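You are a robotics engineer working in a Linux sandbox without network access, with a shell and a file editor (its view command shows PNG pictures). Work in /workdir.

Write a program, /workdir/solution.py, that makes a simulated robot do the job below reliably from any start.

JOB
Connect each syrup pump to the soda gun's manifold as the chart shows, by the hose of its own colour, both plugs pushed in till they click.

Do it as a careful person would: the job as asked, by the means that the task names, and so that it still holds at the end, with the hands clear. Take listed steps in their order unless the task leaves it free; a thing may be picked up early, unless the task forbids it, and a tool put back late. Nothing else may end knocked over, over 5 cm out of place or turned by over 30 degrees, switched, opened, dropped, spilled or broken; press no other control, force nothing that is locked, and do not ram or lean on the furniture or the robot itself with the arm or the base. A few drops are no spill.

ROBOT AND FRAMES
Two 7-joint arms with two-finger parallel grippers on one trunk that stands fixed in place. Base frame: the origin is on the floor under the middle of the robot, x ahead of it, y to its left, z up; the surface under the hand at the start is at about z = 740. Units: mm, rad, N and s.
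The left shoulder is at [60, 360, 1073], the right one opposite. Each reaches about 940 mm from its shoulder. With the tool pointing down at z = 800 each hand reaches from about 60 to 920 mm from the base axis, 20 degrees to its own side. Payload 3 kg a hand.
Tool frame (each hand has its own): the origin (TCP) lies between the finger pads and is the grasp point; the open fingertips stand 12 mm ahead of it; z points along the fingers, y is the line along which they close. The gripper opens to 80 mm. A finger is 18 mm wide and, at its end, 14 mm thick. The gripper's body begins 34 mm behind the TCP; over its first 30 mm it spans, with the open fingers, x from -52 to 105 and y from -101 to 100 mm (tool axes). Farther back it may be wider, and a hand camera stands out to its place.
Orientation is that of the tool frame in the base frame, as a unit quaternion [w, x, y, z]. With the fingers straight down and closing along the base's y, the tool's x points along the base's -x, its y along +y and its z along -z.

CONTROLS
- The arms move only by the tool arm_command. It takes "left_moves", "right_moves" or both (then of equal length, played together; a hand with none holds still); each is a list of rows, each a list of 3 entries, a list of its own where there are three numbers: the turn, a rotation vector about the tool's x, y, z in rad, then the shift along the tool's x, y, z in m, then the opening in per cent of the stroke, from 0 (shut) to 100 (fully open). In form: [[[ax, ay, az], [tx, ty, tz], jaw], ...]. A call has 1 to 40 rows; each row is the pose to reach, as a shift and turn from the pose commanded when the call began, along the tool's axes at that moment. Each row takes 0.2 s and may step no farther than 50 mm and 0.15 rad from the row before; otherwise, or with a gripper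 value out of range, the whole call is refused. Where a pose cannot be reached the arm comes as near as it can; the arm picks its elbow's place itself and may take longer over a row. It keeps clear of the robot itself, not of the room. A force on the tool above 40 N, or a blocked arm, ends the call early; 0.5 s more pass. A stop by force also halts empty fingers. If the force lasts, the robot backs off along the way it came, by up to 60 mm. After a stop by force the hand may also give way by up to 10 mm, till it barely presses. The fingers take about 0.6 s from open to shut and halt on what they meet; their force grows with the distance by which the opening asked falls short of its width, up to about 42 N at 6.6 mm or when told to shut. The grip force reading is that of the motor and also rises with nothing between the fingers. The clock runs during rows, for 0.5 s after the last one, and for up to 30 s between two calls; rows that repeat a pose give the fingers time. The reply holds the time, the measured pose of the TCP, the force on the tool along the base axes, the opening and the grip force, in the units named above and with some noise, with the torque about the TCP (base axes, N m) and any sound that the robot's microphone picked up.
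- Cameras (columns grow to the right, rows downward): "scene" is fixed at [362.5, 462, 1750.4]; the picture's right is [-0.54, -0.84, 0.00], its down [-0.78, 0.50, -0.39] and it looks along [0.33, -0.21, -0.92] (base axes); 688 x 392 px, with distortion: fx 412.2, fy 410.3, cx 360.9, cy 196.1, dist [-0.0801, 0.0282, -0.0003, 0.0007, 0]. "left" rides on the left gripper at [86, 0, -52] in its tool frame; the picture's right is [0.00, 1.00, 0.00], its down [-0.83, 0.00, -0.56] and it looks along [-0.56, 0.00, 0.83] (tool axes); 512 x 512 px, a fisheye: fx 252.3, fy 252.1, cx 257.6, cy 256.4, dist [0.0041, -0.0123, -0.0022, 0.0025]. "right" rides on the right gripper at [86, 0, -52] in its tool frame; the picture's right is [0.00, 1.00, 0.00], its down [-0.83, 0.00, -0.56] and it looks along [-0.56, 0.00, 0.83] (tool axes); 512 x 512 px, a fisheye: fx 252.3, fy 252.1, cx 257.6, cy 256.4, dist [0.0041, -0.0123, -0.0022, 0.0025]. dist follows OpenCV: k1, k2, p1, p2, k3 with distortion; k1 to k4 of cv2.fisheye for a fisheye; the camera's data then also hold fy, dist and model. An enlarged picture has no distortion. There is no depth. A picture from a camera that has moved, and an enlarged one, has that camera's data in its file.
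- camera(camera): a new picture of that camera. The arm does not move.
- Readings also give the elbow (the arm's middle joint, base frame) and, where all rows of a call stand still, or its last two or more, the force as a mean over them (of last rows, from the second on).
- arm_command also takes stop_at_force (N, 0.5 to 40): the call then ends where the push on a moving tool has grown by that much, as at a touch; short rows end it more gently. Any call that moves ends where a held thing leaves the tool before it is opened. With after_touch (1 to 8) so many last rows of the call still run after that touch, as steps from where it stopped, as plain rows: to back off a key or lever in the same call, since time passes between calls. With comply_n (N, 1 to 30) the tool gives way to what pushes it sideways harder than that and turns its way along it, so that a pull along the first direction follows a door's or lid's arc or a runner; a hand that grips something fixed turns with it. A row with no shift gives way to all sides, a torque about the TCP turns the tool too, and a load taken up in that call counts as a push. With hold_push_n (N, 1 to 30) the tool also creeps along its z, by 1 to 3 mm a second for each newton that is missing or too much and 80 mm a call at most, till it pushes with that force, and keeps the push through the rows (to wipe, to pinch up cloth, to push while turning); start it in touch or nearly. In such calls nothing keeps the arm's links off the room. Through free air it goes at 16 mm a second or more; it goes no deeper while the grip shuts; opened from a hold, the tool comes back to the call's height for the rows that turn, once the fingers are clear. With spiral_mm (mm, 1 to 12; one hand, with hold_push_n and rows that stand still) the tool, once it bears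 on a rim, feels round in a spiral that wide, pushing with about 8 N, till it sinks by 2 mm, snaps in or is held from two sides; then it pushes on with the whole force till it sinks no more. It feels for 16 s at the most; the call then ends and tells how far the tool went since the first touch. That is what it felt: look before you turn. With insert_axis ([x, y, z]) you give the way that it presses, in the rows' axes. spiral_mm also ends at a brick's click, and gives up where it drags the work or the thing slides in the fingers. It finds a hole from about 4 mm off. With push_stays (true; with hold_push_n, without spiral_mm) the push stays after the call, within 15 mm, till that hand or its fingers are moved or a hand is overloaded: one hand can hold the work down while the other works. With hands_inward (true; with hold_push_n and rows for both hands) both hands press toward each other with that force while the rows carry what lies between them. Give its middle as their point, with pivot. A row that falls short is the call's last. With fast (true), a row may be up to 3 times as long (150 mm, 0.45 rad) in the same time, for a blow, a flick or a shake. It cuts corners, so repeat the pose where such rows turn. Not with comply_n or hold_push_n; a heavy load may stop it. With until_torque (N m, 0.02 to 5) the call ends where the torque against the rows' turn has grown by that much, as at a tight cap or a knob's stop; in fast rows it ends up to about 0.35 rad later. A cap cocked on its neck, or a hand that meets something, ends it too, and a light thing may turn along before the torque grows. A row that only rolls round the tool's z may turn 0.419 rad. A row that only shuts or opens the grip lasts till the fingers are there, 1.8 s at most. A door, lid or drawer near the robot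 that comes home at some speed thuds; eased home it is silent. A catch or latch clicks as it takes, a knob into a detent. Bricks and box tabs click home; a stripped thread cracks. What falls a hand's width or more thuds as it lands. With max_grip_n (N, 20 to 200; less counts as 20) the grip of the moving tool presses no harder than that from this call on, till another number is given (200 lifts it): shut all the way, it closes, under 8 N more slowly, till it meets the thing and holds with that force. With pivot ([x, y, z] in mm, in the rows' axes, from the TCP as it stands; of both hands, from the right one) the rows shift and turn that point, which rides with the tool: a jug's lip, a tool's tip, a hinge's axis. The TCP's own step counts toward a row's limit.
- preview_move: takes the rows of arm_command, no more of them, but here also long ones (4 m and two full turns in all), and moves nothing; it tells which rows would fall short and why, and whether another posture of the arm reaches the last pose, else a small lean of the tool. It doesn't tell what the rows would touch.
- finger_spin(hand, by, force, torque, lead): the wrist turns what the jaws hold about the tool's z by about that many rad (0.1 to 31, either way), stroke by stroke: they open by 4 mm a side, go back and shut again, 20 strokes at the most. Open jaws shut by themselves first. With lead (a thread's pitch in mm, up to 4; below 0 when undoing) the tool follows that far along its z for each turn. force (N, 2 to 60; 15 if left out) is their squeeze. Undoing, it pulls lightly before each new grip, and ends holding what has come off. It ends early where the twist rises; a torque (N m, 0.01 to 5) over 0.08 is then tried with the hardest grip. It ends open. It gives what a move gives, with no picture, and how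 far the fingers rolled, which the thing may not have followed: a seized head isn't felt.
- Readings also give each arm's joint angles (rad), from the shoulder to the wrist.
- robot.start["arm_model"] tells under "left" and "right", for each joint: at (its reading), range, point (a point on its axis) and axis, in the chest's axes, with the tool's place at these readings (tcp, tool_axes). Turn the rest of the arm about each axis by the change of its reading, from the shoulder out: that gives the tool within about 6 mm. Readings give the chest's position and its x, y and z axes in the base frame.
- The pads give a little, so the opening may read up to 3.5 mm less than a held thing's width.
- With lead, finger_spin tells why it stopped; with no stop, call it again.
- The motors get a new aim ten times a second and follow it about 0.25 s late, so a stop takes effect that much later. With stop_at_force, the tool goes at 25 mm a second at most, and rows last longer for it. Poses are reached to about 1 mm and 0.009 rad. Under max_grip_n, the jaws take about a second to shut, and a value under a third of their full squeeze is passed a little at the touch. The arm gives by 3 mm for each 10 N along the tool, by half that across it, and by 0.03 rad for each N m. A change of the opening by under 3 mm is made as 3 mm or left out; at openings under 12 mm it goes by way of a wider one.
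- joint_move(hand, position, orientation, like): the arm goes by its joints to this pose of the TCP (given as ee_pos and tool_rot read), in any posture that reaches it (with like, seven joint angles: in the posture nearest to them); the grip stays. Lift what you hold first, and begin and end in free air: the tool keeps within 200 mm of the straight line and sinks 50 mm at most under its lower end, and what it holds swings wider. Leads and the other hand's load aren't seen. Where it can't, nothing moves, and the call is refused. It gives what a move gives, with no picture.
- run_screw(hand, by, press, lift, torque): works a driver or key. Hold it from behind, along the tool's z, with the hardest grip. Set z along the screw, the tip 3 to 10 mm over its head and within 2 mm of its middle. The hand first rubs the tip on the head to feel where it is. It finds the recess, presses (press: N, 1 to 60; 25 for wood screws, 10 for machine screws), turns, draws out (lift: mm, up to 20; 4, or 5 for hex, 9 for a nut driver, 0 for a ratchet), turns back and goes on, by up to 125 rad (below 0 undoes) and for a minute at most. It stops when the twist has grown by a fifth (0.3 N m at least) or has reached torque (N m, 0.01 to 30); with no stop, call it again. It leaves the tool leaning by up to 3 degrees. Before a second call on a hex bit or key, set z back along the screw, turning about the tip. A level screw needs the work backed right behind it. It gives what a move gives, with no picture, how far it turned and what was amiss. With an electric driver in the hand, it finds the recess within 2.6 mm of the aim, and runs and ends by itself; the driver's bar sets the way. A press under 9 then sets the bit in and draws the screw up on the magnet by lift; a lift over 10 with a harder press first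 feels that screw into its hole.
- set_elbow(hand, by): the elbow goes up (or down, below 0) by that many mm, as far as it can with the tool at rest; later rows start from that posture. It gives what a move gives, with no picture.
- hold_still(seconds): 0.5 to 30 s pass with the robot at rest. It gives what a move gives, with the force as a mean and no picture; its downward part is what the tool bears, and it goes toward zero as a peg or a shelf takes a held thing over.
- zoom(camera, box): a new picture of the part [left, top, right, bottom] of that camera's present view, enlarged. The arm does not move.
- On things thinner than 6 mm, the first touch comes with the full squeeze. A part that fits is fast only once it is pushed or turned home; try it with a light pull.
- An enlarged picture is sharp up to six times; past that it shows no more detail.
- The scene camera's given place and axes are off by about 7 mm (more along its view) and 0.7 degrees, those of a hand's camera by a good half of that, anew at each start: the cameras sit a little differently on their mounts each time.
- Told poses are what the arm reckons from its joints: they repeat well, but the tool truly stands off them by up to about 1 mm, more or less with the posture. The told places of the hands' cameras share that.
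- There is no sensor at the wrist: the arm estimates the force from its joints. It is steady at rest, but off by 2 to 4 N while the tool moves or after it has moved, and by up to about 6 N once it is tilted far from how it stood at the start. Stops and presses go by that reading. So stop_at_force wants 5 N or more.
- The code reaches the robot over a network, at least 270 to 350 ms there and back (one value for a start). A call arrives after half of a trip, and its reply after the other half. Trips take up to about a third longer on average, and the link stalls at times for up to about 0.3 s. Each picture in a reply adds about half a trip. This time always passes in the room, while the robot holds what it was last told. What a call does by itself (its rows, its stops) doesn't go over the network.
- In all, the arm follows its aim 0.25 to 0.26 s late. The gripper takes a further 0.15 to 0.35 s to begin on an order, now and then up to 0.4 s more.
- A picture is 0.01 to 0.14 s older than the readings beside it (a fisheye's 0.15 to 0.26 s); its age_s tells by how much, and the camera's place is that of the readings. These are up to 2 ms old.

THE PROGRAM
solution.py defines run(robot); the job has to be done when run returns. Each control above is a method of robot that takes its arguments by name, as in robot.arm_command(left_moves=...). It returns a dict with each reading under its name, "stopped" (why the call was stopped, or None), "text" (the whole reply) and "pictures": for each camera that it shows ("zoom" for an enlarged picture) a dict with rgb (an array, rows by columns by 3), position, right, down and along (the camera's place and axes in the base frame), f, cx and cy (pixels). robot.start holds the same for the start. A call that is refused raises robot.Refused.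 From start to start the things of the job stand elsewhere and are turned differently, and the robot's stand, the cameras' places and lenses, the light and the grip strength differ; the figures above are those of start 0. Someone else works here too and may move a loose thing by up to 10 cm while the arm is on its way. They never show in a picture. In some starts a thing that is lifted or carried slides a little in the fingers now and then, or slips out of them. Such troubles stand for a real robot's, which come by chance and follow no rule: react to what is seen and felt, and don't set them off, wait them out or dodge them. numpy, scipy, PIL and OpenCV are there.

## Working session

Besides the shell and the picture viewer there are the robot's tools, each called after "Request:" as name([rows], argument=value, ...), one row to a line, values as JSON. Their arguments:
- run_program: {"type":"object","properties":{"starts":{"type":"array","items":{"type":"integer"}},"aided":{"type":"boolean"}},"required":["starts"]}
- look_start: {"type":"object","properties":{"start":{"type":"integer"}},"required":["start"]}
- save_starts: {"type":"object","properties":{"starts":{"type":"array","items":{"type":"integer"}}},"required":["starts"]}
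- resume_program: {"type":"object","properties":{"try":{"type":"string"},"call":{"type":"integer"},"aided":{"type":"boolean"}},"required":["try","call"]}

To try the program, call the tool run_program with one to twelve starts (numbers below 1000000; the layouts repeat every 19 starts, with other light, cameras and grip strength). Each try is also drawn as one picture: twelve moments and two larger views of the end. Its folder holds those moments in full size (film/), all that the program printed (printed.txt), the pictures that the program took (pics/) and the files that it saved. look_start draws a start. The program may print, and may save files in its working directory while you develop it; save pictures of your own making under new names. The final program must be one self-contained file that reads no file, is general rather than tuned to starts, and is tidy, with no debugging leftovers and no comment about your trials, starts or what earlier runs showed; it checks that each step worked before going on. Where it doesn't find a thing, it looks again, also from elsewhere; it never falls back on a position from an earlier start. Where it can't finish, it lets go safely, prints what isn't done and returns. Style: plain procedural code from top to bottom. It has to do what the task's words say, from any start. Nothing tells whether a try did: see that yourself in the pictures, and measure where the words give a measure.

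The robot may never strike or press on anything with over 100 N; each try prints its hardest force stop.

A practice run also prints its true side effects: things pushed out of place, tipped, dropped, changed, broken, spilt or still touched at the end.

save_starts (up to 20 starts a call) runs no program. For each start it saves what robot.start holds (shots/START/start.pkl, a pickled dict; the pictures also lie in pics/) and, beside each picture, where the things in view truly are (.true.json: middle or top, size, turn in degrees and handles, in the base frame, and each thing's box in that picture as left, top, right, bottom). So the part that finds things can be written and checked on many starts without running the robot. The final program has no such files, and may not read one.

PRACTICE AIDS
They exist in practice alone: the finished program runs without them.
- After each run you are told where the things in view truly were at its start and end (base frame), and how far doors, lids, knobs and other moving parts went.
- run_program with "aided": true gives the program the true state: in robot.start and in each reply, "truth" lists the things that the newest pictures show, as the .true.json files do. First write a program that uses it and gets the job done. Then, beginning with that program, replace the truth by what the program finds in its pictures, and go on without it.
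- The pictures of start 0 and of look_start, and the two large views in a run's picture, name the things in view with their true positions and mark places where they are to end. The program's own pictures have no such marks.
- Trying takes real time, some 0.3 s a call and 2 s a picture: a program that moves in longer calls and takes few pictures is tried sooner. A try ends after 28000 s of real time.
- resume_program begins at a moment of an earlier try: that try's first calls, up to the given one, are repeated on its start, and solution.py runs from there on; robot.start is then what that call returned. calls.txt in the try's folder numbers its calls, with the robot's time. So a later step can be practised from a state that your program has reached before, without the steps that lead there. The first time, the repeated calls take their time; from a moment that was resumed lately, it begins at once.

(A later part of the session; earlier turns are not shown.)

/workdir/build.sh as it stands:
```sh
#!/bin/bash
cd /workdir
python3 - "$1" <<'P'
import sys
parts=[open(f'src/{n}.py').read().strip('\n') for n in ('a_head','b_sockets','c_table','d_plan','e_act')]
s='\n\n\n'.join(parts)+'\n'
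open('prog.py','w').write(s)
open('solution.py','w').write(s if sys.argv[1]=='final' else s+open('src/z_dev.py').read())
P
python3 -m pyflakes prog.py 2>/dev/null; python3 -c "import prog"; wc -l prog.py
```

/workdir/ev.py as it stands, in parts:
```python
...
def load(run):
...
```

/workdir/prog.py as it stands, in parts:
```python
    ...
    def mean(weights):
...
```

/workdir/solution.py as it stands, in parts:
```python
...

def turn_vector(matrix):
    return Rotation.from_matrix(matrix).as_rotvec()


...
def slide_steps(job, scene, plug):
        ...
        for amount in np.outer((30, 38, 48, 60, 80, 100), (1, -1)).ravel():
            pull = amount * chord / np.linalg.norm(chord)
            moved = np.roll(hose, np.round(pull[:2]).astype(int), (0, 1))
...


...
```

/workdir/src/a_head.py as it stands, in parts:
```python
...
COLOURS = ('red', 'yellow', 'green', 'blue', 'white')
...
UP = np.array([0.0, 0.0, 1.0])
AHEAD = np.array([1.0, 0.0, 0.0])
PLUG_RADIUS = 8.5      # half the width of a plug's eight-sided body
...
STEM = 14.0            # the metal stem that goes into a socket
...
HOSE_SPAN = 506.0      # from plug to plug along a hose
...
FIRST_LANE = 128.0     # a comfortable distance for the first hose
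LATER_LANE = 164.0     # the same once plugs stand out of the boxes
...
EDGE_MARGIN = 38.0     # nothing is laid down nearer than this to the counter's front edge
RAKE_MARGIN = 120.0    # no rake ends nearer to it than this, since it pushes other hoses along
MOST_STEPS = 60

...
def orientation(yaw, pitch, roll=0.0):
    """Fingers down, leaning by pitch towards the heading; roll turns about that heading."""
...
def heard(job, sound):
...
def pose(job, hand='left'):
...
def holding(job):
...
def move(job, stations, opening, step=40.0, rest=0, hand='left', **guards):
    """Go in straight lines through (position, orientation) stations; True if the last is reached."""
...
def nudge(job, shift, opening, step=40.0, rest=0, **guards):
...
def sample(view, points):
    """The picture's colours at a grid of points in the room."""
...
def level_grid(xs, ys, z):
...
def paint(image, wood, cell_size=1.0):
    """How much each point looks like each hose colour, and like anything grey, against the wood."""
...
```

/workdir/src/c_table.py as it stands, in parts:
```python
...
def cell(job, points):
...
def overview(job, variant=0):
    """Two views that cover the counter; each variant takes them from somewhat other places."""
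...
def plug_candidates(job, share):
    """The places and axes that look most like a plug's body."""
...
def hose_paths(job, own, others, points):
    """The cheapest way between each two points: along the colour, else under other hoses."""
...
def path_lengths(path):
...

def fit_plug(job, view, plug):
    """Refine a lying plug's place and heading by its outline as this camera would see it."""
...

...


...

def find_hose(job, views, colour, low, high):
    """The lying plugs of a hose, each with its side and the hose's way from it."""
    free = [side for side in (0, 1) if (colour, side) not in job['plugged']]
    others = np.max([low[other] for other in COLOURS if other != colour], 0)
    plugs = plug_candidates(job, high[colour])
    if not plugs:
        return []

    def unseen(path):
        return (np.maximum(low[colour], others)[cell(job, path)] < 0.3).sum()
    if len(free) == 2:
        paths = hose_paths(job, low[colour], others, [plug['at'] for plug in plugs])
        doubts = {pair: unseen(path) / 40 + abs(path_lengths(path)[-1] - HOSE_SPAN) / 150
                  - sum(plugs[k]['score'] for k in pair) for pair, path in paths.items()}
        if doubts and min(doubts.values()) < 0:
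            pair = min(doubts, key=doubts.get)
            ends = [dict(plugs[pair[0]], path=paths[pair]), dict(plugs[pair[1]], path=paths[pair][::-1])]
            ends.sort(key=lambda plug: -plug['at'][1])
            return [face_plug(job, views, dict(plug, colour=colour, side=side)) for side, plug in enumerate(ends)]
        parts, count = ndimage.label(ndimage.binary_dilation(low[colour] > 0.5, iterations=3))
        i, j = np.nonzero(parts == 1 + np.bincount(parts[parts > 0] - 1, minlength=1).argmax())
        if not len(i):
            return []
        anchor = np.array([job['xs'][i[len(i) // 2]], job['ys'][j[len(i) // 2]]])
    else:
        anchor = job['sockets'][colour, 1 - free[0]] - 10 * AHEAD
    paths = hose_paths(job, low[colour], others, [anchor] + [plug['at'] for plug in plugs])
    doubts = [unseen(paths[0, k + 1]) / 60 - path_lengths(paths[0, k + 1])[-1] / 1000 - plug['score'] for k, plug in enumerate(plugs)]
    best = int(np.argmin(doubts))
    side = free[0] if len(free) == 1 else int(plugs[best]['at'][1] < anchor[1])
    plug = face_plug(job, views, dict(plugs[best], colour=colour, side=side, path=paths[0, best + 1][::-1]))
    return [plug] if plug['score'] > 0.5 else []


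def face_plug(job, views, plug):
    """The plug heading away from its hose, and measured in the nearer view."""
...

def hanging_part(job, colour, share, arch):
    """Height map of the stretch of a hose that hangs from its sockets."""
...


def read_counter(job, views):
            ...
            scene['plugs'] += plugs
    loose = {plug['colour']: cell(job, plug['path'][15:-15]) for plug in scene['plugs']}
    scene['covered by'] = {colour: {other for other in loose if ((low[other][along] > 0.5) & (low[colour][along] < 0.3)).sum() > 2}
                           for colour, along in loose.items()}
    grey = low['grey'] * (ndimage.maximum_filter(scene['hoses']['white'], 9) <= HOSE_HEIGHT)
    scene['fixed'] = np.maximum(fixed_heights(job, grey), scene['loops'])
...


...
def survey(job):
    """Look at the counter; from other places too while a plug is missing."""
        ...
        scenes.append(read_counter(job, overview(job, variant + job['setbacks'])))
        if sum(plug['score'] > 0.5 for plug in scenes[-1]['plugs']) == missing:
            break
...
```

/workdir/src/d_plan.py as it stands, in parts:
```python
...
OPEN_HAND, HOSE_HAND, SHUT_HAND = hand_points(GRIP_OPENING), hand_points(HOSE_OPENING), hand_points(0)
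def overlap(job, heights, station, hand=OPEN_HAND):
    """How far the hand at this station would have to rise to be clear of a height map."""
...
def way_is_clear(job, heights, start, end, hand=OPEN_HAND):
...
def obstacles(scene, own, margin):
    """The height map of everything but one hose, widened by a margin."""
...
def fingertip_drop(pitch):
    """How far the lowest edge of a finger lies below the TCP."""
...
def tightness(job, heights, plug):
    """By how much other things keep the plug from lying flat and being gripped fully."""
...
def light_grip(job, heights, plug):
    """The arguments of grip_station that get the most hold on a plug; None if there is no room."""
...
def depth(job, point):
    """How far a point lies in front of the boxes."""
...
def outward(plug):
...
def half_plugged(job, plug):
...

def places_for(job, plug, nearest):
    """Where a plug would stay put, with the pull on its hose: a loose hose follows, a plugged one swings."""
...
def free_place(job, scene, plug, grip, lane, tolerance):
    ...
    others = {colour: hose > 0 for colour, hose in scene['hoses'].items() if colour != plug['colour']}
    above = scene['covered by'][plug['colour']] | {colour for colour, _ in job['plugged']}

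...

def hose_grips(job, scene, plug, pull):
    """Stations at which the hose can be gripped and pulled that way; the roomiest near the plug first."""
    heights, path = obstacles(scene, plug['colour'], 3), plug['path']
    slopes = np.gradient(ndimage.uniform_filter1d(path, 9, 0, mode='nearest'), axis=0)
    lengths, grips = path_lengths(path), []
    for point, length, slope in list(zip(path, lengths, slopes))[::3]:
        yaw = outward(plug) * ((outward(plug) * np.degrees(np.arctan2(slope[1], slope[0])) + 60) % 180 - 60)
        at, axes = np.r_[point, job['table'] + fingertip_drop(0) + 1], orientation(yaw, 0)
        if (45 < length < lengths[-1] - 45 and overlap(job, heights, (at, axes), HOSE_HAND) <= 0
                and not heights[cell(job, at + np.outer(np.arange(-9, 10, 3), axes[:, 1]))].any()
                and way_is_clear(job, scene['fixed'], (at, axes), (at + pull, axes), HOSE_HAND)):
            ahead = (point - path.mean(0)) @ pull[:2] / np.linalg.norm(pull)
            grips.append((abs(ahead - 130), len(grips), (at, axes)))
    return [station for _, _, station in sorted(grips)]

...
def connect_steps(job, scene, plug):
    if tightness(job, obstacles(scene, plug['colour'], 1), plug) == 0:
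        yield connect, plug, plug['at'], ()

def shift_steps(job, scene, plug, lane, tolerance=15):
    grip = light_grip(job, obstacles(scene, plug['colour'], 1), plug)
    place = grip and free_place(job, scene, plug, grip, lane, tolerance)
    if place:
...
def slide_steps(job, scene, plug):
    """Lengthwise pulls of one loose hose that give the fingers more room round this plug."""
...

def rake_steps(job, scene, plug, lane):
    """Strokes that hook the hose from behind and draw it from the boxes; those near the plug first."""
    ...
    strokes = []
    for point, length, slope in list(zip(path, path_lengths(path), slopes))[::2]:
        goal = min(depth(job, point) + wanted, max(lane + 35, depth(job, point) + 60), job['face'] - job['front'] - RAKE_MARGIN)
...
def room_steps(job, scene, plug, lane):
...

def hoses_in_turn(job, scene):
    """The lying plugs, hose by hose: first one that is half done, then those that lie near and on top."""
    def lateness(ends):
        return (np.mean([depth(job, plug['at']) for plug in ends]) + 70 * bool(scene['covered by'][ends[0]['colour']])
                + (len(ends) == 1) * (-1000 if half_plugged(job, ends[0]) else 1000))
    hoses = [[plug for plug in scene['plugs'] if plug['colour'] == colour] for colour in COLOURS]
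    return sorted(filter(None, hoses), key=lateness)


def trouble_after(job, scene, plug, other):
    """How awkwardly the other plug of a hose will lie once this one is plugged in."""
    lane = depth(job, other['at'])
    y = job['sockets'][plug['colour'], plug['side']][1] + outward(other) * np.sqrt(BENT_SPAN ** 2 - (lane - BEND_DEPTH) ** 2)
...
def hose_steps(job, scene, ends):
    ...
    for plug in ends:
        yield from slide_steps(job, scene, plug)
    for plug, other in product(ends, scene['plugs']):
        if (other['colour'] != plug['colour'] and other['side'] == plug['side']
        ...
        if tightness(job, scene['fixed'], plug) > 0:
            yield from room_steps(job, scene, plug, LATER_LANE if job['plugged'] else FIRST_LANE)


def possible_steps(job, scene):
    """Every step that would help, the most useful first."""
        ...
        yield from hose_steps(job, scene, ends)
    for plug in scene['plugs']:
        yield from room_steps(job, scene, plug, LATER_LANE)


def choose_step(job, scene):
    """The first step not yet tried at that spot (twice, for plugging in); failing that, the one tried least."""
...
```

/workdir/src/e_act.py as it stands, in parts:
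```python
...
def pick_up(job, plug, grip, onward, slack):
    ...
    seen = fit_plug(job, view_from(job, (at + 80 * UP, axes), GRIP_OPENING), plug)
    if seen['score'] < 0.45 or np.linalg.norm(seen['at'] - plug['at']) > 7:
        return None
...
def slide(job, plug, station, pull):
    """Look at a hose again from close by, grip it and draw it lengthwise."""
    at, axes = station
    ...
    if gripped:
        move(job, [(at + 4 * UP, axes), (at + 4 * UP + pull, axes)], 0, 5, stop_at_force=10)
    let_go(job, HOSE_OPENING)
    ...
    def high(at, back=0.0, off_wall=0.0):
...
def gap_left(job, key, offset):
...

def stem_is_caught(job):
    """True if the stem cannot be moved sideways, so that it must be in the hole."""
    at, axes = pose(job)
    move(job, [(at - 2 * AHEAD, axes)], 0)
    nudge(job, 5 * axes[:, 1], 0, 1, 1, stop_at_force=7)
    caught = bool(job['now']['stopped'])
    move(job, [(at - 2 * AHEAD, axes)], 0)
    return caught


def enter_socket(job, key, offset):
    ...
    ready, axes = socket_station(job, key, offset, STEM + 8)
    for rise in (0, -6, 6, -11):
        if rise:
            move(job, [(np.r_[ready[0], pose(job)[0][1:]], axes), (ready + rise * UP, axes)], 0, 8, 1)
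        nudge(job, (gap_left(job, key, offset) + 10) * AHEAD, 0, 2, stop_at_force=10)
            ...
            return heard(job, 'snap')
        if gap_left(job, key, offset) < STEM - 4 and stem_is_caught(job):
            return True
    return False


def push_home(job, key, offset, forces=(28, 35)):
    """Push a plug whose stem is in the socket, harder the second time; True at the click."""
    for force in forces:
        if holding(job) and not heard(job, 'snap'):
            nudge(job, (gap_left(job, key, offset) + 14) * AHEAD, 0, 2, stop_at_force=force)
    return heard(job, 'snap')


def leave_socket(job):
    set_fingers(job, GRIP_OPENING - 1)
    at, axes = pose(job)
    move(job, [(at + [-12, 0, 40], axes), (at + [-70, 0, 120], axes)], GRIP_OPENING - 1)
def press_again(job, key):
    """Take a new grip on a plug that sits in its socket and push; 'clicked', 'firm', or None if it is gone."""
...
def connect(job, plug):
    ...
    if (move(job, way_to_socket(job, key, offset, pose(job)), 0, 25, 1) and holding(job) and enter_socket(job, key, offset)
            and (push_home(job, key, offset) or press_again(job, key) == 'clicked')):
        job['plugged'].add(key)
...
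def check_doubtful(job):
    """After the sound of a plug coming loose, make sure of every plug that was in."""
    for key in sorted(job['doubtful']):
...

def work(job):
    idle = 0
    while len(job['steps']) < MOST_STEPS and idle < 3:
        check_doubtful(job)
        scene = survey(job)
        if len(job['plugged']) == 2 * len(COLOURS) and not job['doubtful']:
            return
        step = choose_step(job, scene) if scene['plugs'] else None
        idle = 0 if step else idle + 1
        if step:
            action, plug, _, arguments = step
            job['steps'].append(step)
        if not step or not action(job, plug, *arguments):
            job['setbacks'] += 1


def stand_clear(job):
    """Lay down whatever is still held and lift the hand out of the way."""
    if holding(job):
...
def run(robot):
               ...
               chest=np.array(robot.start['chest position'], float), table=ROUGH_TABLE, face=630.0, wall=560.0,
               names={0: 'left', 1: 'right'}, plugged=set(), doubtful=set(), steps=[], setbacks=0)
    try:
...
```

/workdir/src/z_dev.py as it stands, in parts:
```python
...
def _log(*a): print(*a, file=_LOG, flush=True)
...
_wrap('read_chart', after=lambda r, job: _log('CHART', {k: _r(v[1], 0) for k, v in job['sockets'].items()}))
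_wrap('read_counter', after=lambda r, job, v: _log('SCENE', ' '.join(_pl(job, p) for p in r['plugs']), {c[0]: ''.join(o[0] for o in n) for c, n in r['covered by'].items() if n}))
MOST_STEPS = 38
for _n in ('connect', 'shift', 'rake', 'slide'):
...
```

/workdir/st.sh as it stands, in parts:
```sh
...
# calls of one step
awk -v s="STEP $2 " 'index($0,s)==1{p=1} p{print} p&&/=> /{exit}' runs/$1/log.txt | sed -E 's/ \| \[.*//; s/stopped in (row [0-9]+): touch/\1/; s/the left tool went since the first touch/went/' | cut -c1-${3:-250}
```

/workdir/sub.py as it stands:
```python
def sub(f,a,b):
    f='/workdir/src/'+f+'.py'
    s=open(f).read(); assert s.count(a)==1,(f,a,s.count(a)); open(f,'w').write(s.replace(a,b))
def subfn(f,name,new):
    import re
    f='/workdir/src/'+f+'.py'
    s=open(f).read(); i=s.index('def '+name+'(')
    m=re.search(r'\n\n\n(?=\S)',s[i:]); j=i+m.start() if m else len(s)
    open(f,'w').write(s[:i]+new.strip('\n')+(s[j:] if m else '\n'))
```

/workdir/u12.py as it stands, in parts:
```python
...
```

```bash
cd /workdir && cp -r src src_013 && python3 - <<'E'
from sub import *
sub('c_table',"""    loose = {plug['colour']: cell(job, plug['path'][15:-15]) for plug in scene['plugs']}
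    scene['covered by'] = {colour: {other for other in loose if ((low[other][along] > 0.5) & (low[colour][along] < 0.3)).sum() > 2}
                           for colour, along in loose.items()}
""","""    note_crossings(job, scene['plugs'], low)
""")
sub('c_table',"def hanging_part(job",'''def note_crossings(job, plugs, shares):
    """For each plug, the other hoses that lie on its hose: where the two first cross, and wherever they do."""
    paths = {plug['colour']: plug['path'] for plug in plugs}

    def first_cover(plug, lower, upper):
        points = paths[lower][15:-15]
        points = points[(shares[upper][cell(job, points)] > 0.5) & (shares[lower][cell(job, points)] < 0.3)]
        return np.linalg.norm(points - plug['at'][:2], axis=1).min() if len(points) > 2 else np.inf
    for plug in plugs:
        covers = [(other, first_cover(plug, plug['colour'], other), first_cover(plug, other, plug['colour'])) for other in paths]
        plug['first under'] = {other for other, under, over in covers if under < over}
        plug['wholly under'] = {other for other, under, over in covers if under < over == np.inf}


def hanging_part(job''')
subfn('c_table','find_hose','''
def find_hose(job, views, colour, low, high):
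    """The lying plugs of a hose, each with its side and the hose's way from it; score 0 marks a hidden one."""
    free = [side for side in (0, 1) if (colour, side) not in job['plugged']]
    others = np.max([low[other] for other in COLOURS if other != colour], 0)
    plugs = plug_candidates(job, high[colour])

    def unseen(path):
        return (np.maximum(low[colour], others)[cell(job, path)] < 0.3).sum()
    if len(free) == 2 and len(plugs) > 1:
        paths = hose_paths(job, low[colour], others, [plug['at'] for plug in plugs])
        doubts = {pair: unseen(path) / 40 + abs(path_lengths(path)[-1] - HOSE_SPAN) / 150
                  - sum(plugs[k]['score'] for k in pair) for pair, path in paths.items()}
        if min(doubts.values()) < 0:
            pair = min(doubts, key=doubts.get)
            ends = [dict(plugs[pair[0]], path=paths[pair]), dict(plugs[pair[1]], path=paths[pair][::-1])]
            ends.sort(key=lambda plug: -plug['at'][1])
            return [face_plug(job, views, dict(plug, colour=colour, side=side)) for side, plug in enumerate(ends)]
    seen = ndimage.binary_opening(low[colour] > 0.5, np.ones((3, 3)))
    parts = ndimage.label(ndimage.binary_dilation(seen, iterations=7))[0] * seen
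    if not seen.any():
        return []
    body = level_grid(job['xs'], job['ys'], job['table'] + PLUG_RADIUS)[parts == 1 + np.bincount(parts[seen] - 1).argmax()]
    anchor = job['sockets'][colour, 1 - free[0]] - 10 * AHEAD if len(free) == 1 else body[body[:, 1].argsort()[len(body) // 2]]
    plugs.append(dict(at=body[np.linalg.norm(body - anchor, axis=1).argmax()], yaw=0.0, score=0.0))
    paths = hose_paths(job, low[colour], others, [anchor] + [plug['at'] for plug in plugs])
    for k, plug in enumerate(plugs):
        plug.update(colour=colour, side=free[0] if len(free) == 1 else int(plug['at'][1] < anchor[1]), path=paths[0, k + 1][::-1])
    best = min(plugs, key=lambda plug: unseen(plug['path']) / 60 - path_lengths(plug['path'])[-1] / 1000 - plug['score'])
    best = face_plug(job, views, best) if best['score'] else best
    return [best if best['score'] > CLEARLY_SEEN else plugs[-1]]
''')
sub('c_table',"plug['score'] > 0.5 for plug in scenes[-1]['plugs']","plug['score'] > CLEARLY_SEEN for plug in scenes[-1]['plugs']")
s=open('src/c_table.py').read().rstrip('\n')+'''


def plugs_not_seen(job):
    """The sockets at which no view shows a plug of the right colour."""
    unseen, offsets = set(job['sockets']), np.arange(-40, 41.0)
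    for variant in range(3):
        for view, key in product(overview(job, variant) if unseen else [], sorted(unseen)):
            x, y, z = job['sockets'][key] + [-20, 0, 5]
            if paint(sample(view, level_grid(x + offsets, y + offsets, z)), job['wood'])[key[0]][34:47, 35:46].mean() > 0.7:
                unseen.discard(key)
    return unseen
'''
open('src/c_table.py','w').write(s)
sub('a_head',"MOST_STEPS = 60","CLEARLY_SEEN = 0.45    # how well a plug's outline has to match the picture\nMOST_STEPS = 60")
sub('e_act',"seen['score'] < 0.45","seen['score'] < CLEARLY_SEEN")

sub('d_plan',"above = scene['covered by'][plug['colour']] | {colour","above = plug['first under'] | {colour")
subfn('d_plan','hose_grips','''
def hose_grips(job, scene, plug, pull):
    """Stations at which the hose can be gripped and pulled that way; those a hand's width from the plug first."""
    heights, path = obstacles(scene, plug['colour'], 3), plug['path']
    lengths, grips = path_lengths(path), []
    for point, length, slope in list(zip(path, lengths, path_slopes(path)))[::3]:
        yaw = outward(plug) * ((outward(plug) * np.degrees(np.arctan2(slope[1], slope[0])) + 60) % 180 - 60)
        at, axes = np.r_[point, job['table'] + fingertip_drop(0) + 1], orientation(yaw, 0)
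        if (45 < length < lengths[-1] - 45 and overlap(job, heights, (at, axes), HOSE_HAND) <= 0
                and not heights[cell(job, at + np.outer(np.arange(-9, 10, 3), axes[:, 1]))].any()
                and way_is_clear(job, scene['fixed'], (at, axes), (at + pull, axes), HOSE_HAND)):
            grips.append((abs(length - 115), len(grips), (at, axes)))
    return [station for _, _, station in sorted(grips)]
''')
sub('c_table',"def fit_plug(job",'''def path_slopes(path):
    return np.gradient(ndimage.uniform_filter1d(np.r_[path, path[-1:]], 9, 0, mode='nearest'), axis=0)[:-1]


def fit_plug(job''')
sub('d_plan',"""    slopes = np.gradient(ndimage.uniform_filter1d(path, 9, 0, mode='nearest'), axis=0)
    wanted""","    wanted")
sub('d_plan',"zip(path, path_lengths(path), slopes)","zip(path, path_lengths(path), path_slopes(path))")
sub('d_plan',"def places_for(",'''def astray(job, plug):
    """True for a plug that is hidden, overhangs the counter or points at the robot."""
    return plug['score'] <= CLEARLY_SEEN or plug['at'][0] < job['front'] + 4 or not -40 < outward(plug) * plug['yaw'] < 140


def places_for(''')
sub('d_plan',"""    if tightness(job, obstacles(scene, plug['colour'], 1), plug) == 0:
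        yield connect""","""    if not astray(job, plug) and tightness(job, obstacles(scene, plug['colour'], 1), plug) == 0:
        yield connect""")
sub('d_plan',"""    grip = light_grip(job, obstacles(scene, plug['colour'], 1), plug)
""","""    grip = not astray(job, plug) and light_grip(job, obstacles(scene, plug['colour'], 1), plug)
""")
sub('d_plan',"def rake_steps(",'''def tow_steps(job, scene, plug):
    """Pulls on the hose that bring its plug back from the counter's edge or out from among the loops."""
    way = np.array([0.8, -0.6 * outward(plug), 0]) if plug['at'][0] < job['front'] + RAKE_MARGIN else -AHEAD
    for pull in np.outer((85, 55), way) + 20 * UP:
        stations = [s for s in hose_grips(job, scene, plug, pull) if s[0][0] + pull[0] > job['front'] + EDGE_MARGIN]
        for station in stations[:9:4]:
            yield slide, plug, station[0], (station, pull)


def rake_steps(''')
subfn('d_plan','hoses_in_turn','''
def hoses_in_turn(job, scene):
    """The lying plugs, hose by hose: one that is half done, then the nearest; none before one that lies on it."""
    hoses = {colour: [plug for plug in scene['plugs'] if plug['colour'] == colour] for colour in COLOURS}
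    depths = {colour: np.mean([depth(job, plug['at']) for plug in ends]) for colour, ends in hoses.items() if ends}

    def lateness(colour):
        plug = hoses[colour][0]
        return (max([depths[colour]] + [depths[other] + 1 for other in plug['wholly under']])
                + (len(hoses[colour]) == 1) * (-1000 if half_plugged(job, plug) else 1000))
    return [hoses[colour] for colour in sorted(depths, key=lateness)]
''')
sub('d_plan',"""            yield from room_steps(job, scene, plug, LATER_LANE if job['plugged'] else FIRST_LANE)
""","""            yield from room_steps(job, scene, plug, LATER_LANE if job['plugged'] else FIRST_LANE)
        if tightness(job, scene['fixed'], plug) > 0 or astray(job, plug):
            yield from tow_steps(job, scene, plug)
""")
sub('d_plan',"""    for plug in scene['plugs']:
        yield from room_steps(job, scene, plug, LATER_LANE)
""","""    for plug in scene['plugs']:
        yield from room_steps(job, scene, plug, LATER_LANE)
        yield from tow_steps(job, scene, plug)
""")
sub('d_plan',"""        yield from slide_steps(job, scene, plug)
    for plug, other""","""        yield from () if astray(job, plug) else slide_steps(job, scene, plug)
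    for plug, other""")
sub('e_act',"move(job, [(at + 4 * UP, axes), (at + 4 * UP + pull, axes)], 0, 5, stop_at_force=10)","move(job, [(at + (4 + pull[2]) * UP, axes), (at + 4 * UP + pull, axes)], 0, 5, stop_at_force=10)")
sub('e_act','"""Look at a hose again from close by, grip it and draw it lengthwise."""','"""Look at a hose again from close by, grip it and pull it."""')
subfn('e_act','stem_is_caught','''
def stem_is_caught(job):
    """True if the stem will not be moved sideways, so that it must be in the hole."""
    at, axes = pose(job)
    probe = 5 * axes[:, 1] - 2 * AHEAD
    nudge(job, probe, 0, 2.5, 1)
    moved = (pose(job)[0] - at) @ axes[:, 1]
    nudge(job, -probe, 0, 2.5)
    return moved < 2.8
''')
sub('e_act',"""        if gap_left(job, key, offset) < STEM - 4 and stem_is_caught(job):
            return True
""","""        if gap_left(job, key, offset) < STEM - 4 and stem_is_caught(job):
            if rise:
                nudge(job, 2 * AHEAD + (ready[2] - pose(job)[0][2]) * UP, 0, 2)
            return True
""")
subfn('e_act','push_home','''
def push_home(job, key, offset, forces=(28, 35)):
    """Push a plug whose stem is in the socket, ever harder, and seat it fully after the click; True if it clicked."""
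    for force in forces:
        if holding(job) and not heard(job, 'snap'):
            nudge(job, (gap_left(job, key, offset) + 14) * AHEAD, 0, 2, stop_at_force=force)
    clicked = heard(job, 'snap')
    if clicked:
        nudge(job, 10 * AHEAD, 0, 2, stop_at_force=20)
    return clicked
''')
sub('e_act',"""            and (push_home(job, key, offset) or press_again(job, key) == 'clicked')):""","""            and (push_home(job, key, offset) or stem_is_caught(job) and press_again(job, key) == 'clicked')):""")
sub('e_act','''"""After the sound of a plug coming loose, make sure of every plug that was in."""''','''"""Make sure by touch of the plugs that may have come loose."""''')
subfn('e_act','work','''
def work(job):
    idle = 0
    while len(job['steps']) < MOST_STEPS and idle < 3:
        if job['plugged'] == set(job['sockets']):
            job['doubtful'] |= plugs_not_seen(job)
        check_doubtful(job)
        if job['plugged'] - job['doubtful'] == set(job['sockets']):
            return
        scene = survey(job)
        step = choose_step(job, scene) if scene['plugs'] else None
        idle = 0 if step else idle + 1
        if step:
            action, plug, _, arguments = step
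            job['steps'].append(step)
        if not step or not action(job, plug, *arguments):
            job['setbacks'] += 1
''')
sub('z_dev',"{c[0]: ''.join(o[0] for o in n) for c, n in r['covered by'].items() if n}","{p['colour'][0] + str(p['side']): ''.join(o[0] for o in p['first under']) for p in r['plugs'] if p['first under']}")
sub('z_dev',"MOST_STEPS = 38","MOST_STEPS = 42\n_wrap('plugs_not_seen', after=lambda r, job: _log('UNSEEN', r))")
E
./build.sh dev; python3 u12.py 013_start118:1,10,24,25,29,31,33 012_start107:19,22,25 012_start110:15,16 012_start108:24,28 012_start112:22,26 2>&1 | cut -c1-250
```

```text
1301 prog.py
118 1 r0(76,461,104) r1(-4,-33,-87) y0(255,443,87) y1(283,-58,-93) g0(54,535,85) g1(69,36,-98) b0(240,560,91) b1(233,59,-89) w0(143,543,86) w1(188,43,-96) 
      shift y0(255,443,87) [0, 0, 0, 6] y0(297,443,98) | shift b0(240,560,91) [20, 0, 0, 0] b0(284,560,103) 0.1
118 10  
      shift r0(180,472,92) [20, 0, 0, 3] r0(132,472,80) | shift g0(164,544,88) [20, 0, 0, 0] g0(220,564,101) 0.7
118 24  
      shift r0(271,540,110) [20, 0, 0, 6] r0(292,530,116) | connect g1(186,102,-89)  0.4
118 25  
      shift r0(281,534,109) [0, 0, 0, 6] r0(300,524,115) | connect g1(185,99,-89)  0.5
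118 29  
      connect g1(177,98,-86)  | shift g1(177,98,-86) [0, 0, 0, 0] g1(188,98,-89) 0.4
118 31  
      connect w1(244,61,-98)  | shift w1(244,61,-98) [0, 0, 0, 0] w1(256,61,-101) 0.4
118 33  
       0.2
107 19 r0(145,489,81) r1(183,-7,-84) g1(334,115,0) 
      slide g1(334,115,0) [498, 161, 753] [68, 51, 20] | slide g1(334,115,0) [516, 173, 753] [44, 33, 20] 0.1
107 22  
      slide g1(330,153,-164) [520, 192, 753] [68, 51, 20] | slide g1(330,153,-164) [496, 182, 753] [68, 51, 20] 0.0
107 25  
      slide g1(330,152,-163) [520, 192, 753] [68, 51, 20] | slide g1(330,152,-163) [496, 182, 753] [68, 51, 20] 0.0
110 15 y0(285,395,89) y1(304,-106,-91) g0(91,398,67) g1(260,-70,-102) 
      slide g0(91,398,67) [502, 117, 753] [-55, 0, 20] | slide g0(91,398,67) [497, 93, 753] [-55, 0, 20] 0.5
110 16  
      slide g0(89,391,63) [507, 111, 753] [-55, 0, 20] | slide g0(89,391,63) [501, 87, 753] [-55, 0, 20] 0.5
108 24 r1(238,79,-91) y0(283,399,90) y1(286,-103,-91) b0(273,508,93) b1(236,11,-77) 
      shift r1(238,79,-91) [0, 0, 0, 6] r1(212,72,-84) | shift b1(236,11,-77) [0, 0, 0, 0] b1(290,11,-91) 0.3
108 28  
      connect b1(242,-49,-92)  | shift b1(242,-49,-92) [0, 0, 0, 0] b1(232,-52,-90) 0.1
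Traceback (most recent call last):
  File "/workdir/u12.py", line 6, in <module>
    job,V,sc=scene_of(E,S[k]); t=time.time()
                        ~^^^
KeyError: 22
```

```bash
cd /workdir && python3 - <<'E'
from sub import *
subfn('d_plan','tow_steps','''
def tow_steps(job, scene, plug):
    """Pulls on the hose that bring its plug back from the counter's edge or out from among the loops."""
    way = np.r_[path_slopes(plug['path'])[:70].mean(0), 0]
    way = unit(unit(way) + (0.7 if plug['at'][0] < job['front'] + RAKE_MARGIN else -0.7) * AHEAD)
    for pull in np.outer((85, 55), way) + 20 * UP:
        stations = [s for s in hose_grips(job, scene, plug, pull) if s[0][0] + pull[0] > job['front'] + EDGE_MARGIN]
        for station in stations[:9:4]:
            yield slide, plug, station[0], (station, pull)
''')
sub('a_head',"def turn_vector(",'''def unit(vector):
    return vector / (np.linalg.norm(vector) + 1e-9)


def turn_vector(''')
sub('d_plan',"pull = amount * chord / np.linalg.norm(chord)","pull = amount * unit(chord)")
E
cat > mkres.py <<'E'
import sys,re,pickle,base64,os; from ev import *
# usage: mkres.py RUN:CALL:code ... ; CALL may be sN = the last call before step N
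os.system('./build.sh dev'); C={}
for spec in sys.argv[1:]:
    run,n,code=spec.split(':',2); E=load(run); L=open(f'runs/{run}/log.txt').read().split('\n'); T={}; last=None
    for l in L:
        m=re.match(r'\s+(\d+) (?:arm_c|joint).*? t ([\d.]+)',l)
        if m: last=int(m[1]); T[last]=float(m[2])
        if l.startswith('STEP') and n=='s'+l.split()[1]: n=str(last)
    n=int(n); st=[e for e in E if e['n']<=n][-1]['state']; C[T[n]]=(st,code); print(run,'call',n,'t',T[n],[l for l in open(f'runs/{run}/calls.txt') if re.match(rf'\s*(call )?{n}\b',l)][0][:90])
open('solution.py','a').write(f'''

def run(robot):
    import base64
    C=_pickle.loads(base64.b64decode({base64.b64encode(pickle.dumps(C))!r}))
    st,code=C[min(C,key=lambda t:abs(t-robot.start['time']))]
    job=dict(st,robot=robot,now=robot.start,steps=[]); xs,ys=job['xs'],job['ys']
    job['boxes']=np.zeros((len(xs),len(ys)),bool)
    for x,y,_,sp in job['rows']: job['boxes'][np.ix_(xs>x-3,abs(ys-y)<2.5*sp+7)]=True
    job['counter']=(xs>job['front'])[:,None]&(xs<job['face']+25)[:,None]&(ys<job['wall']-5)&~job['boxes']
    try: exec(code,globals(),dict(job=job))
    except Exception: print(_tb.format_exc()[-900:])
    print(sorted(job['plugged']))
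''')
E
python3 mkres.py "013_start126:147:nudge(job, 10 * AHEAD, 0, 2, stop_at_force=20); leave_socket(job); overview(job)" "012_start107:s19:globals().update(MOST_STEPS=9); work(job)" "012_start110:539:key=('red',0); o=np.array([-1.1,0,7.7]); print(enter_socket(job,key,o) and (push_home(job,key,o) or stem_is_caught(job) and press_again(job,key))); leave_socket(job); overview(job)" "013_start118:s10:work(job)"
```

```text
1306 prog.py
013_start126 call 147 t 312.3 147 312.3 s arm_command

012_start107 call 363 t 829.2 363 829.2 s arm_command

012_start110 call 539 t 1129.9 539 1129.9 s arm_command

013_start118 call 188 t 380.2 188 380.2 s arm_command
```

Request:
resume_program(try="013_start126", call=147, aided=true)

```text
start 126: the program ran to its end; ended at 329 s after 9 calls; force stops 0; side effects: none; picture: runs/014_start126/film.png
truly, at the start (base frame, mm): red hose middle [693.0, 249.0, 744.0]; red hose plug middle [742.0, 498.0, 748.0], turned -11.0 degrees; red hose plug middle [647.0, 1.0, 748.0], turned 172.0 degrees; yellow hose middle [487.0, 173.0, 744.0]; yellow hose plug middle [497.0, 426.0, 748.0], turned -2.0 degrees; yellow hose plug middle [477.0, -80.0, 748.0], turned 178.0 degrees; green hose middle [708.0, 314.0, 749.0]; green hose plug middle [661.0, 561.0, 749.0], turned -164.0 degrees; green hose plug middle [707.0, 63.0, 748.0], turned -6.0 degrees; blue hose middle [532.0, 193.0, 744.0]; blue hose plug middle [530.0, 446.0, 748.0], turned 0.0 degrees; blue hose plug middle [533.0, -60.0, 748.0], turned -180.0 degrees; white hose middle [587.0, 217.0, 744.0]; white hose plug middle [589.0, 470.0, 748.0], turned 0.0 degrees; white hose plug middle [585.0, -36.0, 748.0], turned 180.0 degrees; steel cube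 middle [502.0, -135.0, 752.0], turned -94.0 degrees
truly, at the end (base frame, mm): red hose middle [640.0, 242.0, 744.0]; red hose plug middle [618.0, 492.0, 748.0], turned 11.0 degrees; red hose plug middle [615.0, -8.0, 748.0], turned 166.0 degrees; yellow hose middle [487.0, 173.0, 744.0]; yellow hose plug middle [497.0, 426.0, 748.0], turned -2.0 degrees; yellow hose plug middle [477.0, -80.0, 748.0], turned 178.0 degrees; green hose middle [635.0, 261.0, 758.0]; green hose plug middle [766.0, 420.0, 789.0], turned 90.0 degrees; green hose plug middle [651.0, 23.0, 749.0], turned 18.0 degrees; blue hose middle [532.0, 193.0, 744.0]; blue hose plug middle [530.0, 446.0, 748.0], turned 0.0 degrees; blue hose plug middle [533.0, -60.0, 748.0], turned -180.0 degrees; white hose middle [566.0, 258.0, 744.0]; white hose plug middle [537.0, 509.0, 748.0], turned 11.0 degrees; white hose plug middle [572.0, 5.0, 748.0], turned 180.0 degrees; strainer top middle [710.0, -125.0, 767.0], turned 90.0 degrees
[]
```

Request:
resume_program(try="012_start110", call=539, aided=true)

```text
start 110: the program ran to its end; ended at 1175 s after 23 calls; force stops 14, the hardest at 59 N; side effects: none; picture: runs/015_start110/film.png
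truly, at the start (base frame, mm): red hose middle [634.0, 133.0, 747.0]; red hose plug middle [703.0, 374.0, 749.0], turned 170.0 degrees; red hose plug middle [531.0, -98.0, 749.0], turned -26.0 degrees; yellow hose middle [436.0, 145.0, 744.0]; yellow hose plug middle [446.0, 398.0, 748.0], turned -2.0 degrees; yellow hose plug middle [426.0, -108.0, 748.0], turned 178.0 degrees; green hose middle [603.0, 175.0, 745.0]; green hose plug middle [599.0, 427.0, 750.0], turned 179.0 degrees; green hose plug middle [624.0, -77.0, 750.0], turned 7.0 degrees; blue hose middle [498.0, 212.0, 744.0]; blue hose plug middle [510.0, 465.0, 748.0], turned -3.0 degrees; blue hose plug middle [487.0, -41.0, 748.0], turned 177.0 degrees; white hose middle [545.0, 232.0, 744.0]; white hose plug middle [555.0, 485.0, 748.0], turned -2.0 degrees; white hose plug middle [535.0, -21.0, 748.0], turned 178.0 degrees; steel cube middle [452.0, -185.0, 752.0], turned -94.0 degrees
truly, at the end (base frame, mm): red hose middle [608.0, 292.0, 762.0]; red hose plug middle [706.0, 455.0, 751.0], turned 120.0 degrees; red hose plug middle [718.0, 125.0, 790.0], turned 89.0 degrees; yellow hose middle [436.0, 145.0, 744.0]; yellow hose plug middle [444.0, 397.0, 748.0], turned -1.0 degrees; yellow hose plug middle [426.0, -108.0, 748.0], turned 178.0 degrees; green hose middle [553.0, 187.0, 750.0]; green hose plug middle [586.0, 438.0, 749.0], turned 84.0 degrees; green hose plug middle [526.0, -65.0, 748.0], turned -6.0 degrees; blue hose middle [612.0, 166.0, 772.0]; blue hose plug middle [718.0, 326.0, 790.0], turned -90.0 degrees; blue hose plug middle [718.0, 5.0, 790.0], turned -90.0 degrees; white hose middle [591.0, 182.0, 770.0]; white hose plug middle [718.0, 282.0, 790.0], turned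 -90.0 degrees; white hose plug middle [718.0, 85.0, 790.0], turned -90.0 degrees; strainer top middle [660.0, -175.0, 767.0], turned 90.0 degrees
False
[('blue', 0), ('blue', 1), ('red', 1), ('white', 0), ('white', 1)]
```

Request:
resume_program(try="012_start107", call=363, aided=true)

```text
start 107: the program ran to its end; ended at 1039 s after 104 calls; force stops 0; side effects: none; picture: runs/016_start107/film.png
truly, at the start (base frame, mm): red hose middle [693.0, 249.0, 744.0]; red hose plug middle [742.0, 498.0, 748.0], turned -11.0 degrees; red hose plug middle [647.0, 0.0, 748.0], turned 172.0 degrees; yellow hose middle [487.0, 173.0, 744.0]; yellow hose plug middle [497.0, 426.0, 748.0], turned -2.0 degrees; yellow hose plug middle [477.0, -80.0, 748.0], turned 178.0 degrees; green hose middle [708.0, 314.0, 749.0]; green hose plug middle [661.0, 561.0, 749.0], turned -164.0 degrees; green hose plug middle [707.0, 63.0, 748.0], turned -6.0 degrees; blue hose middle [532.0, 193.0, 744.0]; blue hose plug middle [530.0, 446.0, 748.0], turned 0.0 degrees; blue hose plug middle [533.0, -60.0, 748.0], turned -180.0 degrees; white hose middle [587.0, 217.0, 744.0]; white hose plug middle [589.0, 470.0, 748.0], turned 0.0 degrees; white hose plug middle [585.0, -36.0, 748.0], turned 180.0 degrees; steel cap middle [625.0, -125.0, 752.0], turned 90.0 degrees
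truly, at the end (base frame, mm): red hose middle [662.0, 344.0, 774.0]; red hose plug middle [768.0, 508.0, 790.0], turned -90.0 degrees; red hose plug middle [768.0, 175.0, 789.0], turned -91.0 degrees; yellow hose middle [653.0, 337.0, 771.0]; yellow hose plug middle [768.0, 464.0, 790.0], turned -90.0 degrees; yellow hose plug middle [768.0, 215.0, 790.0], turned -90.0 degrees; green hose middle [663.0, 254.0, 769.0]; green hose plug middle [768.0, 420.0, 790.0], turned 92.0 degrees; green hose plug middle [768.0, 95.0, 790.0], turned 90.0 degrees; blue hose middle [664.0, 213.0, 768.0]; blue hose plug middle [768.0, 376.0, 790.0], turned -89.0 degrees; blue hose plug middle [768.0, 55.0, 790.0], turned -91.0 degrees; white hose middle [642.0, 230.0, 765.0]; white hose plug middle [768.0, 332.0, 790.0], turned -90.0 degrees; white hose plug middle [768.0, 135.0, 790.0], turned -90.0 degrees; soda gun middle [912.0, 219.0, 757.0], turned -90.0 degrees
[('blue', 0), ('blue', 1), ('green', 0), ('green', 1), ('red', 0), ('red', 1), ('white', 0), ('white', 1), ('yellow', 0), ('yellow', 1)]
```

Request:
resume_program(try="013_start118", call=188, aided=true)

```text
start 118: the program ran to its end; ended at 969 s after 263 calls; force stops 0; side effects: none; picture: runs/017_start118/film.png
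truly, at the start (base frame, mm): red hose middle [647.0, 213.0, 746.0]; red hose plug middle [603.0, 461.0, 749.0], turned 14.0 degrees; red hose plug middle [684.0, -37.0, 748.0], turned -172.0 degrees; yellow hose middle [410.0, 192.0, 744.0]; yellow hose plug middle [425.0, 444.0, 748.0], turned -3.0 degrees; yellow hose plug middle [396.0, -61.0, 748.0], turned 177.0 degrees; green hose middle [624.0, 285.0, 745.0]; green hose plug middle [625.0, 536.0, 749.0], turned -3.0 degrees; green hose plug middle [611.0, 33.0, 748.0], turned 172.0 degrees; blue hose middle [443.0, 309.0, 744.0]; blue hose plug middle [440.0, 562.0, 748.0], turned 1.0 degrees; blue hose plug middle [446.0, 56.0, 748.0], turned -179.0 degrees; white hose middle [514.0, 292.0, 744.0]; white hose plug middle [536.0, 544.0, 748.0], turned -5.0 degrees; white hose plug middle [491.0, 40.0, 748.0], turned 175.0 degrees; steel cap middle [525.0, -125.0, 752.0], turned 90.0 degrees
truly, at the end (base frame, mm): red hose middle [566.0, 343.0, 769.0]; red hose plug middle [668.0, 508.0, 790.0], turned -89.0 degrees; red hose plug middle [668.0, 175.0, 790.0], turned -91.0 degrees; yellow hose middle [548.0, 339.0, 770.0]; yellow hose plug middle [668.0, 464.0, 790.0], turned -90.0 degrees; yellow hose plug middle [668.0, 215.0, 790.0], turned -90.0 degrees; green hose middle [565.0, 258.0, 765.0]; green hose plug middle [668.0, 420.0, 790.0], turned -89.0 degrees; green hose plug middle [668.0, 95.0, 790.0], turned -91.0 degrees; blue hose middle [562.0, 216.0, 774.0]; blue hose plug middle [668.0, 376.0, 790.0], turned -90.0 degrees; blue hose plug middle [668.0, 55.0, 790.0], turned -90.0 degrees; white hose middle [542.0, 232.0, 765.0]; white hose plug middle [668.0, 332.0, 790.0], turned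 -90.0 degrees; white hose plug middle [668.0, 135.0, 790.0], turned -90.0 degrees; red napkin middle [593.0, -412.0, 765.0], its own corners [[586.0, -438.0, 744.0], [658.0, -489.0, 749.0], [610.0, -468.0, 754.0], [541.0, -335.0, 774.0]], 18% lying open
[('blue', 0), ('blue', 1), ('green', 0), ('green', 1), ('red', 0), ('red', 1), ('white', 0), ('white', 1), ('yellow', 0), ('yellow', 1)]
```

```bash
cd /workdir; for r in 014_start126 015_start110; do echo "== $r"; sed -E 's/ \| \[.*//; s/ t [0-9.]+//; s/ elb [0-9]+//; s/arm_c//; s/stopped in row 2: //; s/the left tool went since the first touch/went/' runs/$r/log.txt | head -22 | cut -c1-170; done; ./sl2.sh 016_start107 | cut -c1-170; ./sl2.sh 017_start118 | cut -c1-170; grep -h -E "UNSEEN|caught False" runs/01[67]*/log.txt
```

```text
== 014_start126
   1  [20] [768.0, 420.1, 796.1] F [-3.0, -2.2, 2.2] o 15.8 ['stopped in row 4: touch']
   2   [768.0, 421.1, 796.0] F [-4.9, 0.8, 3.0] o 23.6 
   3   [698.1, 419.6, 916.4] F [0.7, 1.0, -0.5] o 23.8 
   4   [669.9, 419.3, 930.2] F [-0.4, 0.0, 1.8] o 23.8 
   5 joint  [659.7, 420.8, 979.8] F [-1.1, -0.2, 2.0] o 23.8 
   6   [659.7, 421.3, 980.8] F [-0.7, 0.2, 0.9] o 80.0 
   8   [661.7, 110.3, 980.7] F [0.0, 0.7, 1.9] o 80.0 
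== 015_start110
   1  [10] [704.4, 457.4, 796.2] F [-0.6, -0.5, -1.3] o 15.8 ['stopped in row 12: touch']
   2   [702.0, 461.9, 797.0] F [-0.3, -1.7, 0.2] o 15.8 
   3   [704.0, 457.3, 797.0] F [-1.0, -1.7, -0.8] o 15.8 
   caught False
   4   [688.6, 455.8, 789.9] F [0.4, -1.0, -0.7] o 15.8 
   5  [10] [706.7, 458.2, 786.8] F [1.8, -0.3, -5.0] o 15.8 ['stopped in row 12: touch']
   6   [703.9, 461.3, 791.6] F [-0.1, -1.2, 0.7] o 15.8 
   7   [705.2, 457.1, 789.4] F [-3.4, 0.7, -2.8] o 15.8 
   caught False
   8   [689.5, 456.1, 803.4] F [-1.3, -0.4, 0.4] o 15.8 
   9  [10] [705.2, 455.7, 802.7] F [-0.7, -0.2, 0.2] o 15.8 ['stopped in row 11: touch']
   10   [703.2, 461.1, 803.8] F [-0.9, -1.0, -0.6] o 15.8 
   11   [705.4, 455.9, 803.4] F [-1.2, -0.3, -0.6] o 15.8 
   caught False
   12   [688.7, 456.7, 785.9] F [0.0, -1.2, -1.3] o 15.8 
   13  [10] [706.5, 458.0, 786.5] F [-3.5, 0.0, -0.2] o 15.8 ['stopped in row 12: touch']
   14   [704.9, 461.2, 786.5] F [-2.8, -3.0, -0.1] o 15.8 
   15   [706.3, 458.2, 786.4] F [-6.2, 1.7, 2.2] o 15.8 
   caught False
   16   [706.3, 458.2, 786.4] F [-0.7, -0.1, -0.1] o 24.0 
   17   [637.9, 456.0, 906.1] F [-0.6, -0.8, 0.2] o 24.0 
   18   [619.0, 372.7, 930.0] F [-0.2, 0.8, 0.1] o 24.0 
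 > r0(145,489,81) r1(183,-7,-84) g1(173,305,0) > g1(336,118,-133)
1 slide g1(336,118,-133) [[496,159.6,753.4],[77.6,34.7,20]] > r0(147,487,74) g1(296,62,-120)
2 connect g1(296,62,-120) > -g1
3 shift r0(147,487,74) [[20,0,0,1.2],r0(164,487,78)] > r0(164,489,77)
4 connect r0(164,489,77) > r1(209,123,-86) -r0
5 connect r1(209,123,-86)
 > r0(180,472,92) r1(130,-25,-78) y0(297,443,97) y1(283,-58,-93) g0(165,544,88) g1(157,46,-79) b0(282,562,102) b1(243,65,-93) w0(233,542,105) w1(199,44,-91)
1 shift r0(180,472,92) [[20,0,0,3.4],r0(132,472,80)] > r0(133,470,80) g1(160,46,-84)
2 connect r1(132,-26,-81) > r0(110,483,70) g1(162,41,-88) w0(231,546,100) -r1
3 connect r0(110,483,70) > g0(204,594,112) g1(144,103,-94) -r0
4 shift g1(144,103,-94) [[0,0,0,0],g1(160,103,-98)] > g1(160,103,-99)
5 connect g1(160,103,-99) > g0(163,518,95) -g1
6 shift g0(163,518,95) [[0,0,7,0],g0(188,522,101)] > g0(185,516,103)
7 connect g0(185,516,103) > -g0
8 connect w1(199,45,-90) > w0(235,520,92) -w1
9 connect w0(235,520,92) > -w0
10 connect b0(282,562,102) > b1(241,4,-93) -b0
11 connect b1(241,4,-93) > -b1
12 connect y0(297,442,97) > y1(297,111,-103) -y0
13 connect y1(297,111,-103)
UNSEEN set()
UNSEEN set()
```

```bash
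cd /workdir && python3 - <<'E'
from sub import *
subfn('e_act','push_home','''
def push_home(job, key, offset, forces=(28, 35)):
    """Push a plug whose stem is in the socket, ever harder; True at the click."""
    for force in forces:
        if holding(job) and not heard(job, 'snap'):
            nudge(job, (gap_left(job, key, offset) + 14) * AHEAD, 0, 2, stop_at_force=force)
    return heard(job, 'snap')
''')
sub('e_act',"""    for rise in (0, -6, 6, -11):
        if rise:
            move(""","""    for number, rise in enumerate(((0, -6, 6), (-9, -4, 0))[job['misses'].count(key) % 2]):
        if rise or number:
            move(""")
sub('e_act',"""            return True
    return False


def push_home""","""            return True
    job['misses'].append(key)
    return False


def push_home""")
sub('e_act',"steps=[], setbacks=0)","steps=[], misses=[], setbacks=0)")
E
sed -i "s/now=robot.start,steps=\[\])/now=robot.start,steps=[],misses=[])/" mkres.py
python3 mkres.py "012_start110:539:key=('red',0); job['misses']=[key]; o=np.array([-1.1,0,7.7]); print(enter_socket(job,key,o) and (push_home(job,key,o) or stem_is_caught(job) and press_again(job,key))); take_view(job); leave_socket(job); overview(job)"
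```

```text
1304 prog.py
012_start110 call 539 t 1129.9 539 1129.9 s arm_command
```

Request:
resume_program(try="012_start110", call=539, aided=true)

```text
start 110: the program ran to its end; ended at 1170 s after 21 calls; force stops 0; side effects: none; picture: runs/018_start110/film.png
truly, at the start (base frame, mm): red hose middle [634.0, 133.0, 747.0]; red hose plug middle [703.0, 374.0, 749.0], turned 170.0 degrees; red hose plug middle [531.0, -98.0, 749.0], turned -26.0 degrees; yellow hose middle [436.0, 145.0, 744.0]; yellow hose plug middle [446.0, 398.0, 748.0], turned -2.0 degrees; yellow hose plug middle [426.0, -108.0, 748.0], turned 178.0 degrees; green hose middle [603.0, 175.0, 745.0]; green hose plug middle [599.0, 427.0, 750.0], turned 179.0 degrees; green hose plug middle [624.0, -77.0, 750.0], turned 7.0 degrees; blue hose middle [498.0, 212.0, 744.0]; blue hose plug middle [510.0, 465.0, 748.0], turned -3.0 degrees; blue hose plug middle [487.0, -41.0, 748.0], turned 177.0 degrees; white hose middle [545.0, 232.0, 744.0]; white hose plug middle [555.0, 485.0, 748.0], turned -2.0 degrees; white hose plug middle [535.0, -21.0, 748.0], turned 178.0 degrees; steel cube middle [452.0, -185.0, 752.0], turned -94.0 degrees
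truly, at the end (base frame, mm): red hose middle [605.0, 288.0, 761.0]; red hose plug middle [703.0, 447.0, 751.0], turned 120.0 degrees; red hose plug middle [718.0, 125.0, 790.0], turned 89.0 degrees; yellow hose middle [436.0, 145.0, 744.0]; yellow hose plug middle [444.0, 397.0, 748.0], turned -1.0 degrees; yellow hose plug middle [426.0, -108.0, 748.0], turned 178.0 degrees; green hose middle [552.0, 189.0, 750.0]; green hose plug middle [589.0, 439.0, 749.0], turned 80.0 degrees; green hose plug middle [527.0, -63.0, 748.0], turned -5.0 degrees; blue hose middle [612.0, 166.0, 772.0]; blue hose plug middle [718.0, 326.0, 790.0], turned -90.0 degrees; blue hose plug middle [718.0, 5.0, 790.0], turned -90.0 degrees; white hose middle [591.0, 182.0, 771.0]; white hose plug middle [718.0, 282.0, 790.0], turned -90.0 degrees; white hose plug middle [718.0, 85.0, 790.0], turned -90.0 degrees; strainer top middle [660.0, -175.0, 767.0], turned 90.0 degrees
False
[('blue', 0), ('blue', 1), ('red', 1), ('white', 0), ('white', 1)]
```

```bash
cd /workdir && cat > lg.sh <<'E'
#!/bin/bash
sed -E 's/ \| \[.*//; s/ t [0-9.]+//; s/ elb [0-9]+//; s/arm_c//; s/stopped in row [0-9]+: //; s/the left tool went since the first touch/went/' runs/$1/log.txt | head -${2:-30} | cut -c1-170
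E
chmod +x lg.sh; ./lg.sh 018_start110 20
```

```text
   1   [688.3, 456.7, 788.2] F [-0.6, -0.9, 1.1] o 16.1 
   2  [10] [706.1, 457.7, 786.8] F [-4.0, 0.7, 0.7] o 16.1 ['touch']
   3   [704.0, 461.5, 789.2] F [-1.6, -1.9, -0.4] o 16.1 
   4   [706.2, 458.2, 786.8] F [-2.0, 2.9, -1.7] o 16.1 
   caught False
   5   [689.0, 454.9, 794.2] F [-1.0, -0.3, -0.5] o 16.1 
   6  [10] [704.0, 455.1, 793.5] F [-0.8, -0.9, 0.2] o 15.8 ['touch']
   7   [701.9, 460.3, 795.1] F [0.1, -0.5, -1.0] o 15.6 
   8   [704.0, 455.6, 793.5] F [-1.4, -0.3, 0.7] o 15.6 
   caught False
   9   [688.3, 456.0, 797.6] F [-1.2, -1.5, -1.8] o 15.6 
   10  [10] [705.0, 456.3, 797.2] F [-2.1, -1.5, -1.1] o 15.8 ['touch']
   11   [702.9, 461.5, 797.4] F [-1.9, -1.9, -0.7] o 15.8 
   12   [705.2, 457.0, 797.0] F [-2.1, -0.9, -1.2] o 15.8 
   caught False
   14   [705.2, 456.5, 796.9] F [-1.3, -0.6, -1.1] o 23.8 
   15   [636.7, 456.6, 917.3] F [-1.9, -0.4, -0.2] o 24.0 
   16   [618.8, 371.6, 930.2] F [-0.4, -0.2, 0.3] o 23.8 
   17 joint  [609.5, 370.0, 980.5] F [1.2, 0.5, 0.7] o 23.8 
   18   [608.7, 370.4, 980.2] F [-0.8, 0.1, 0.8] o 79.9 
```

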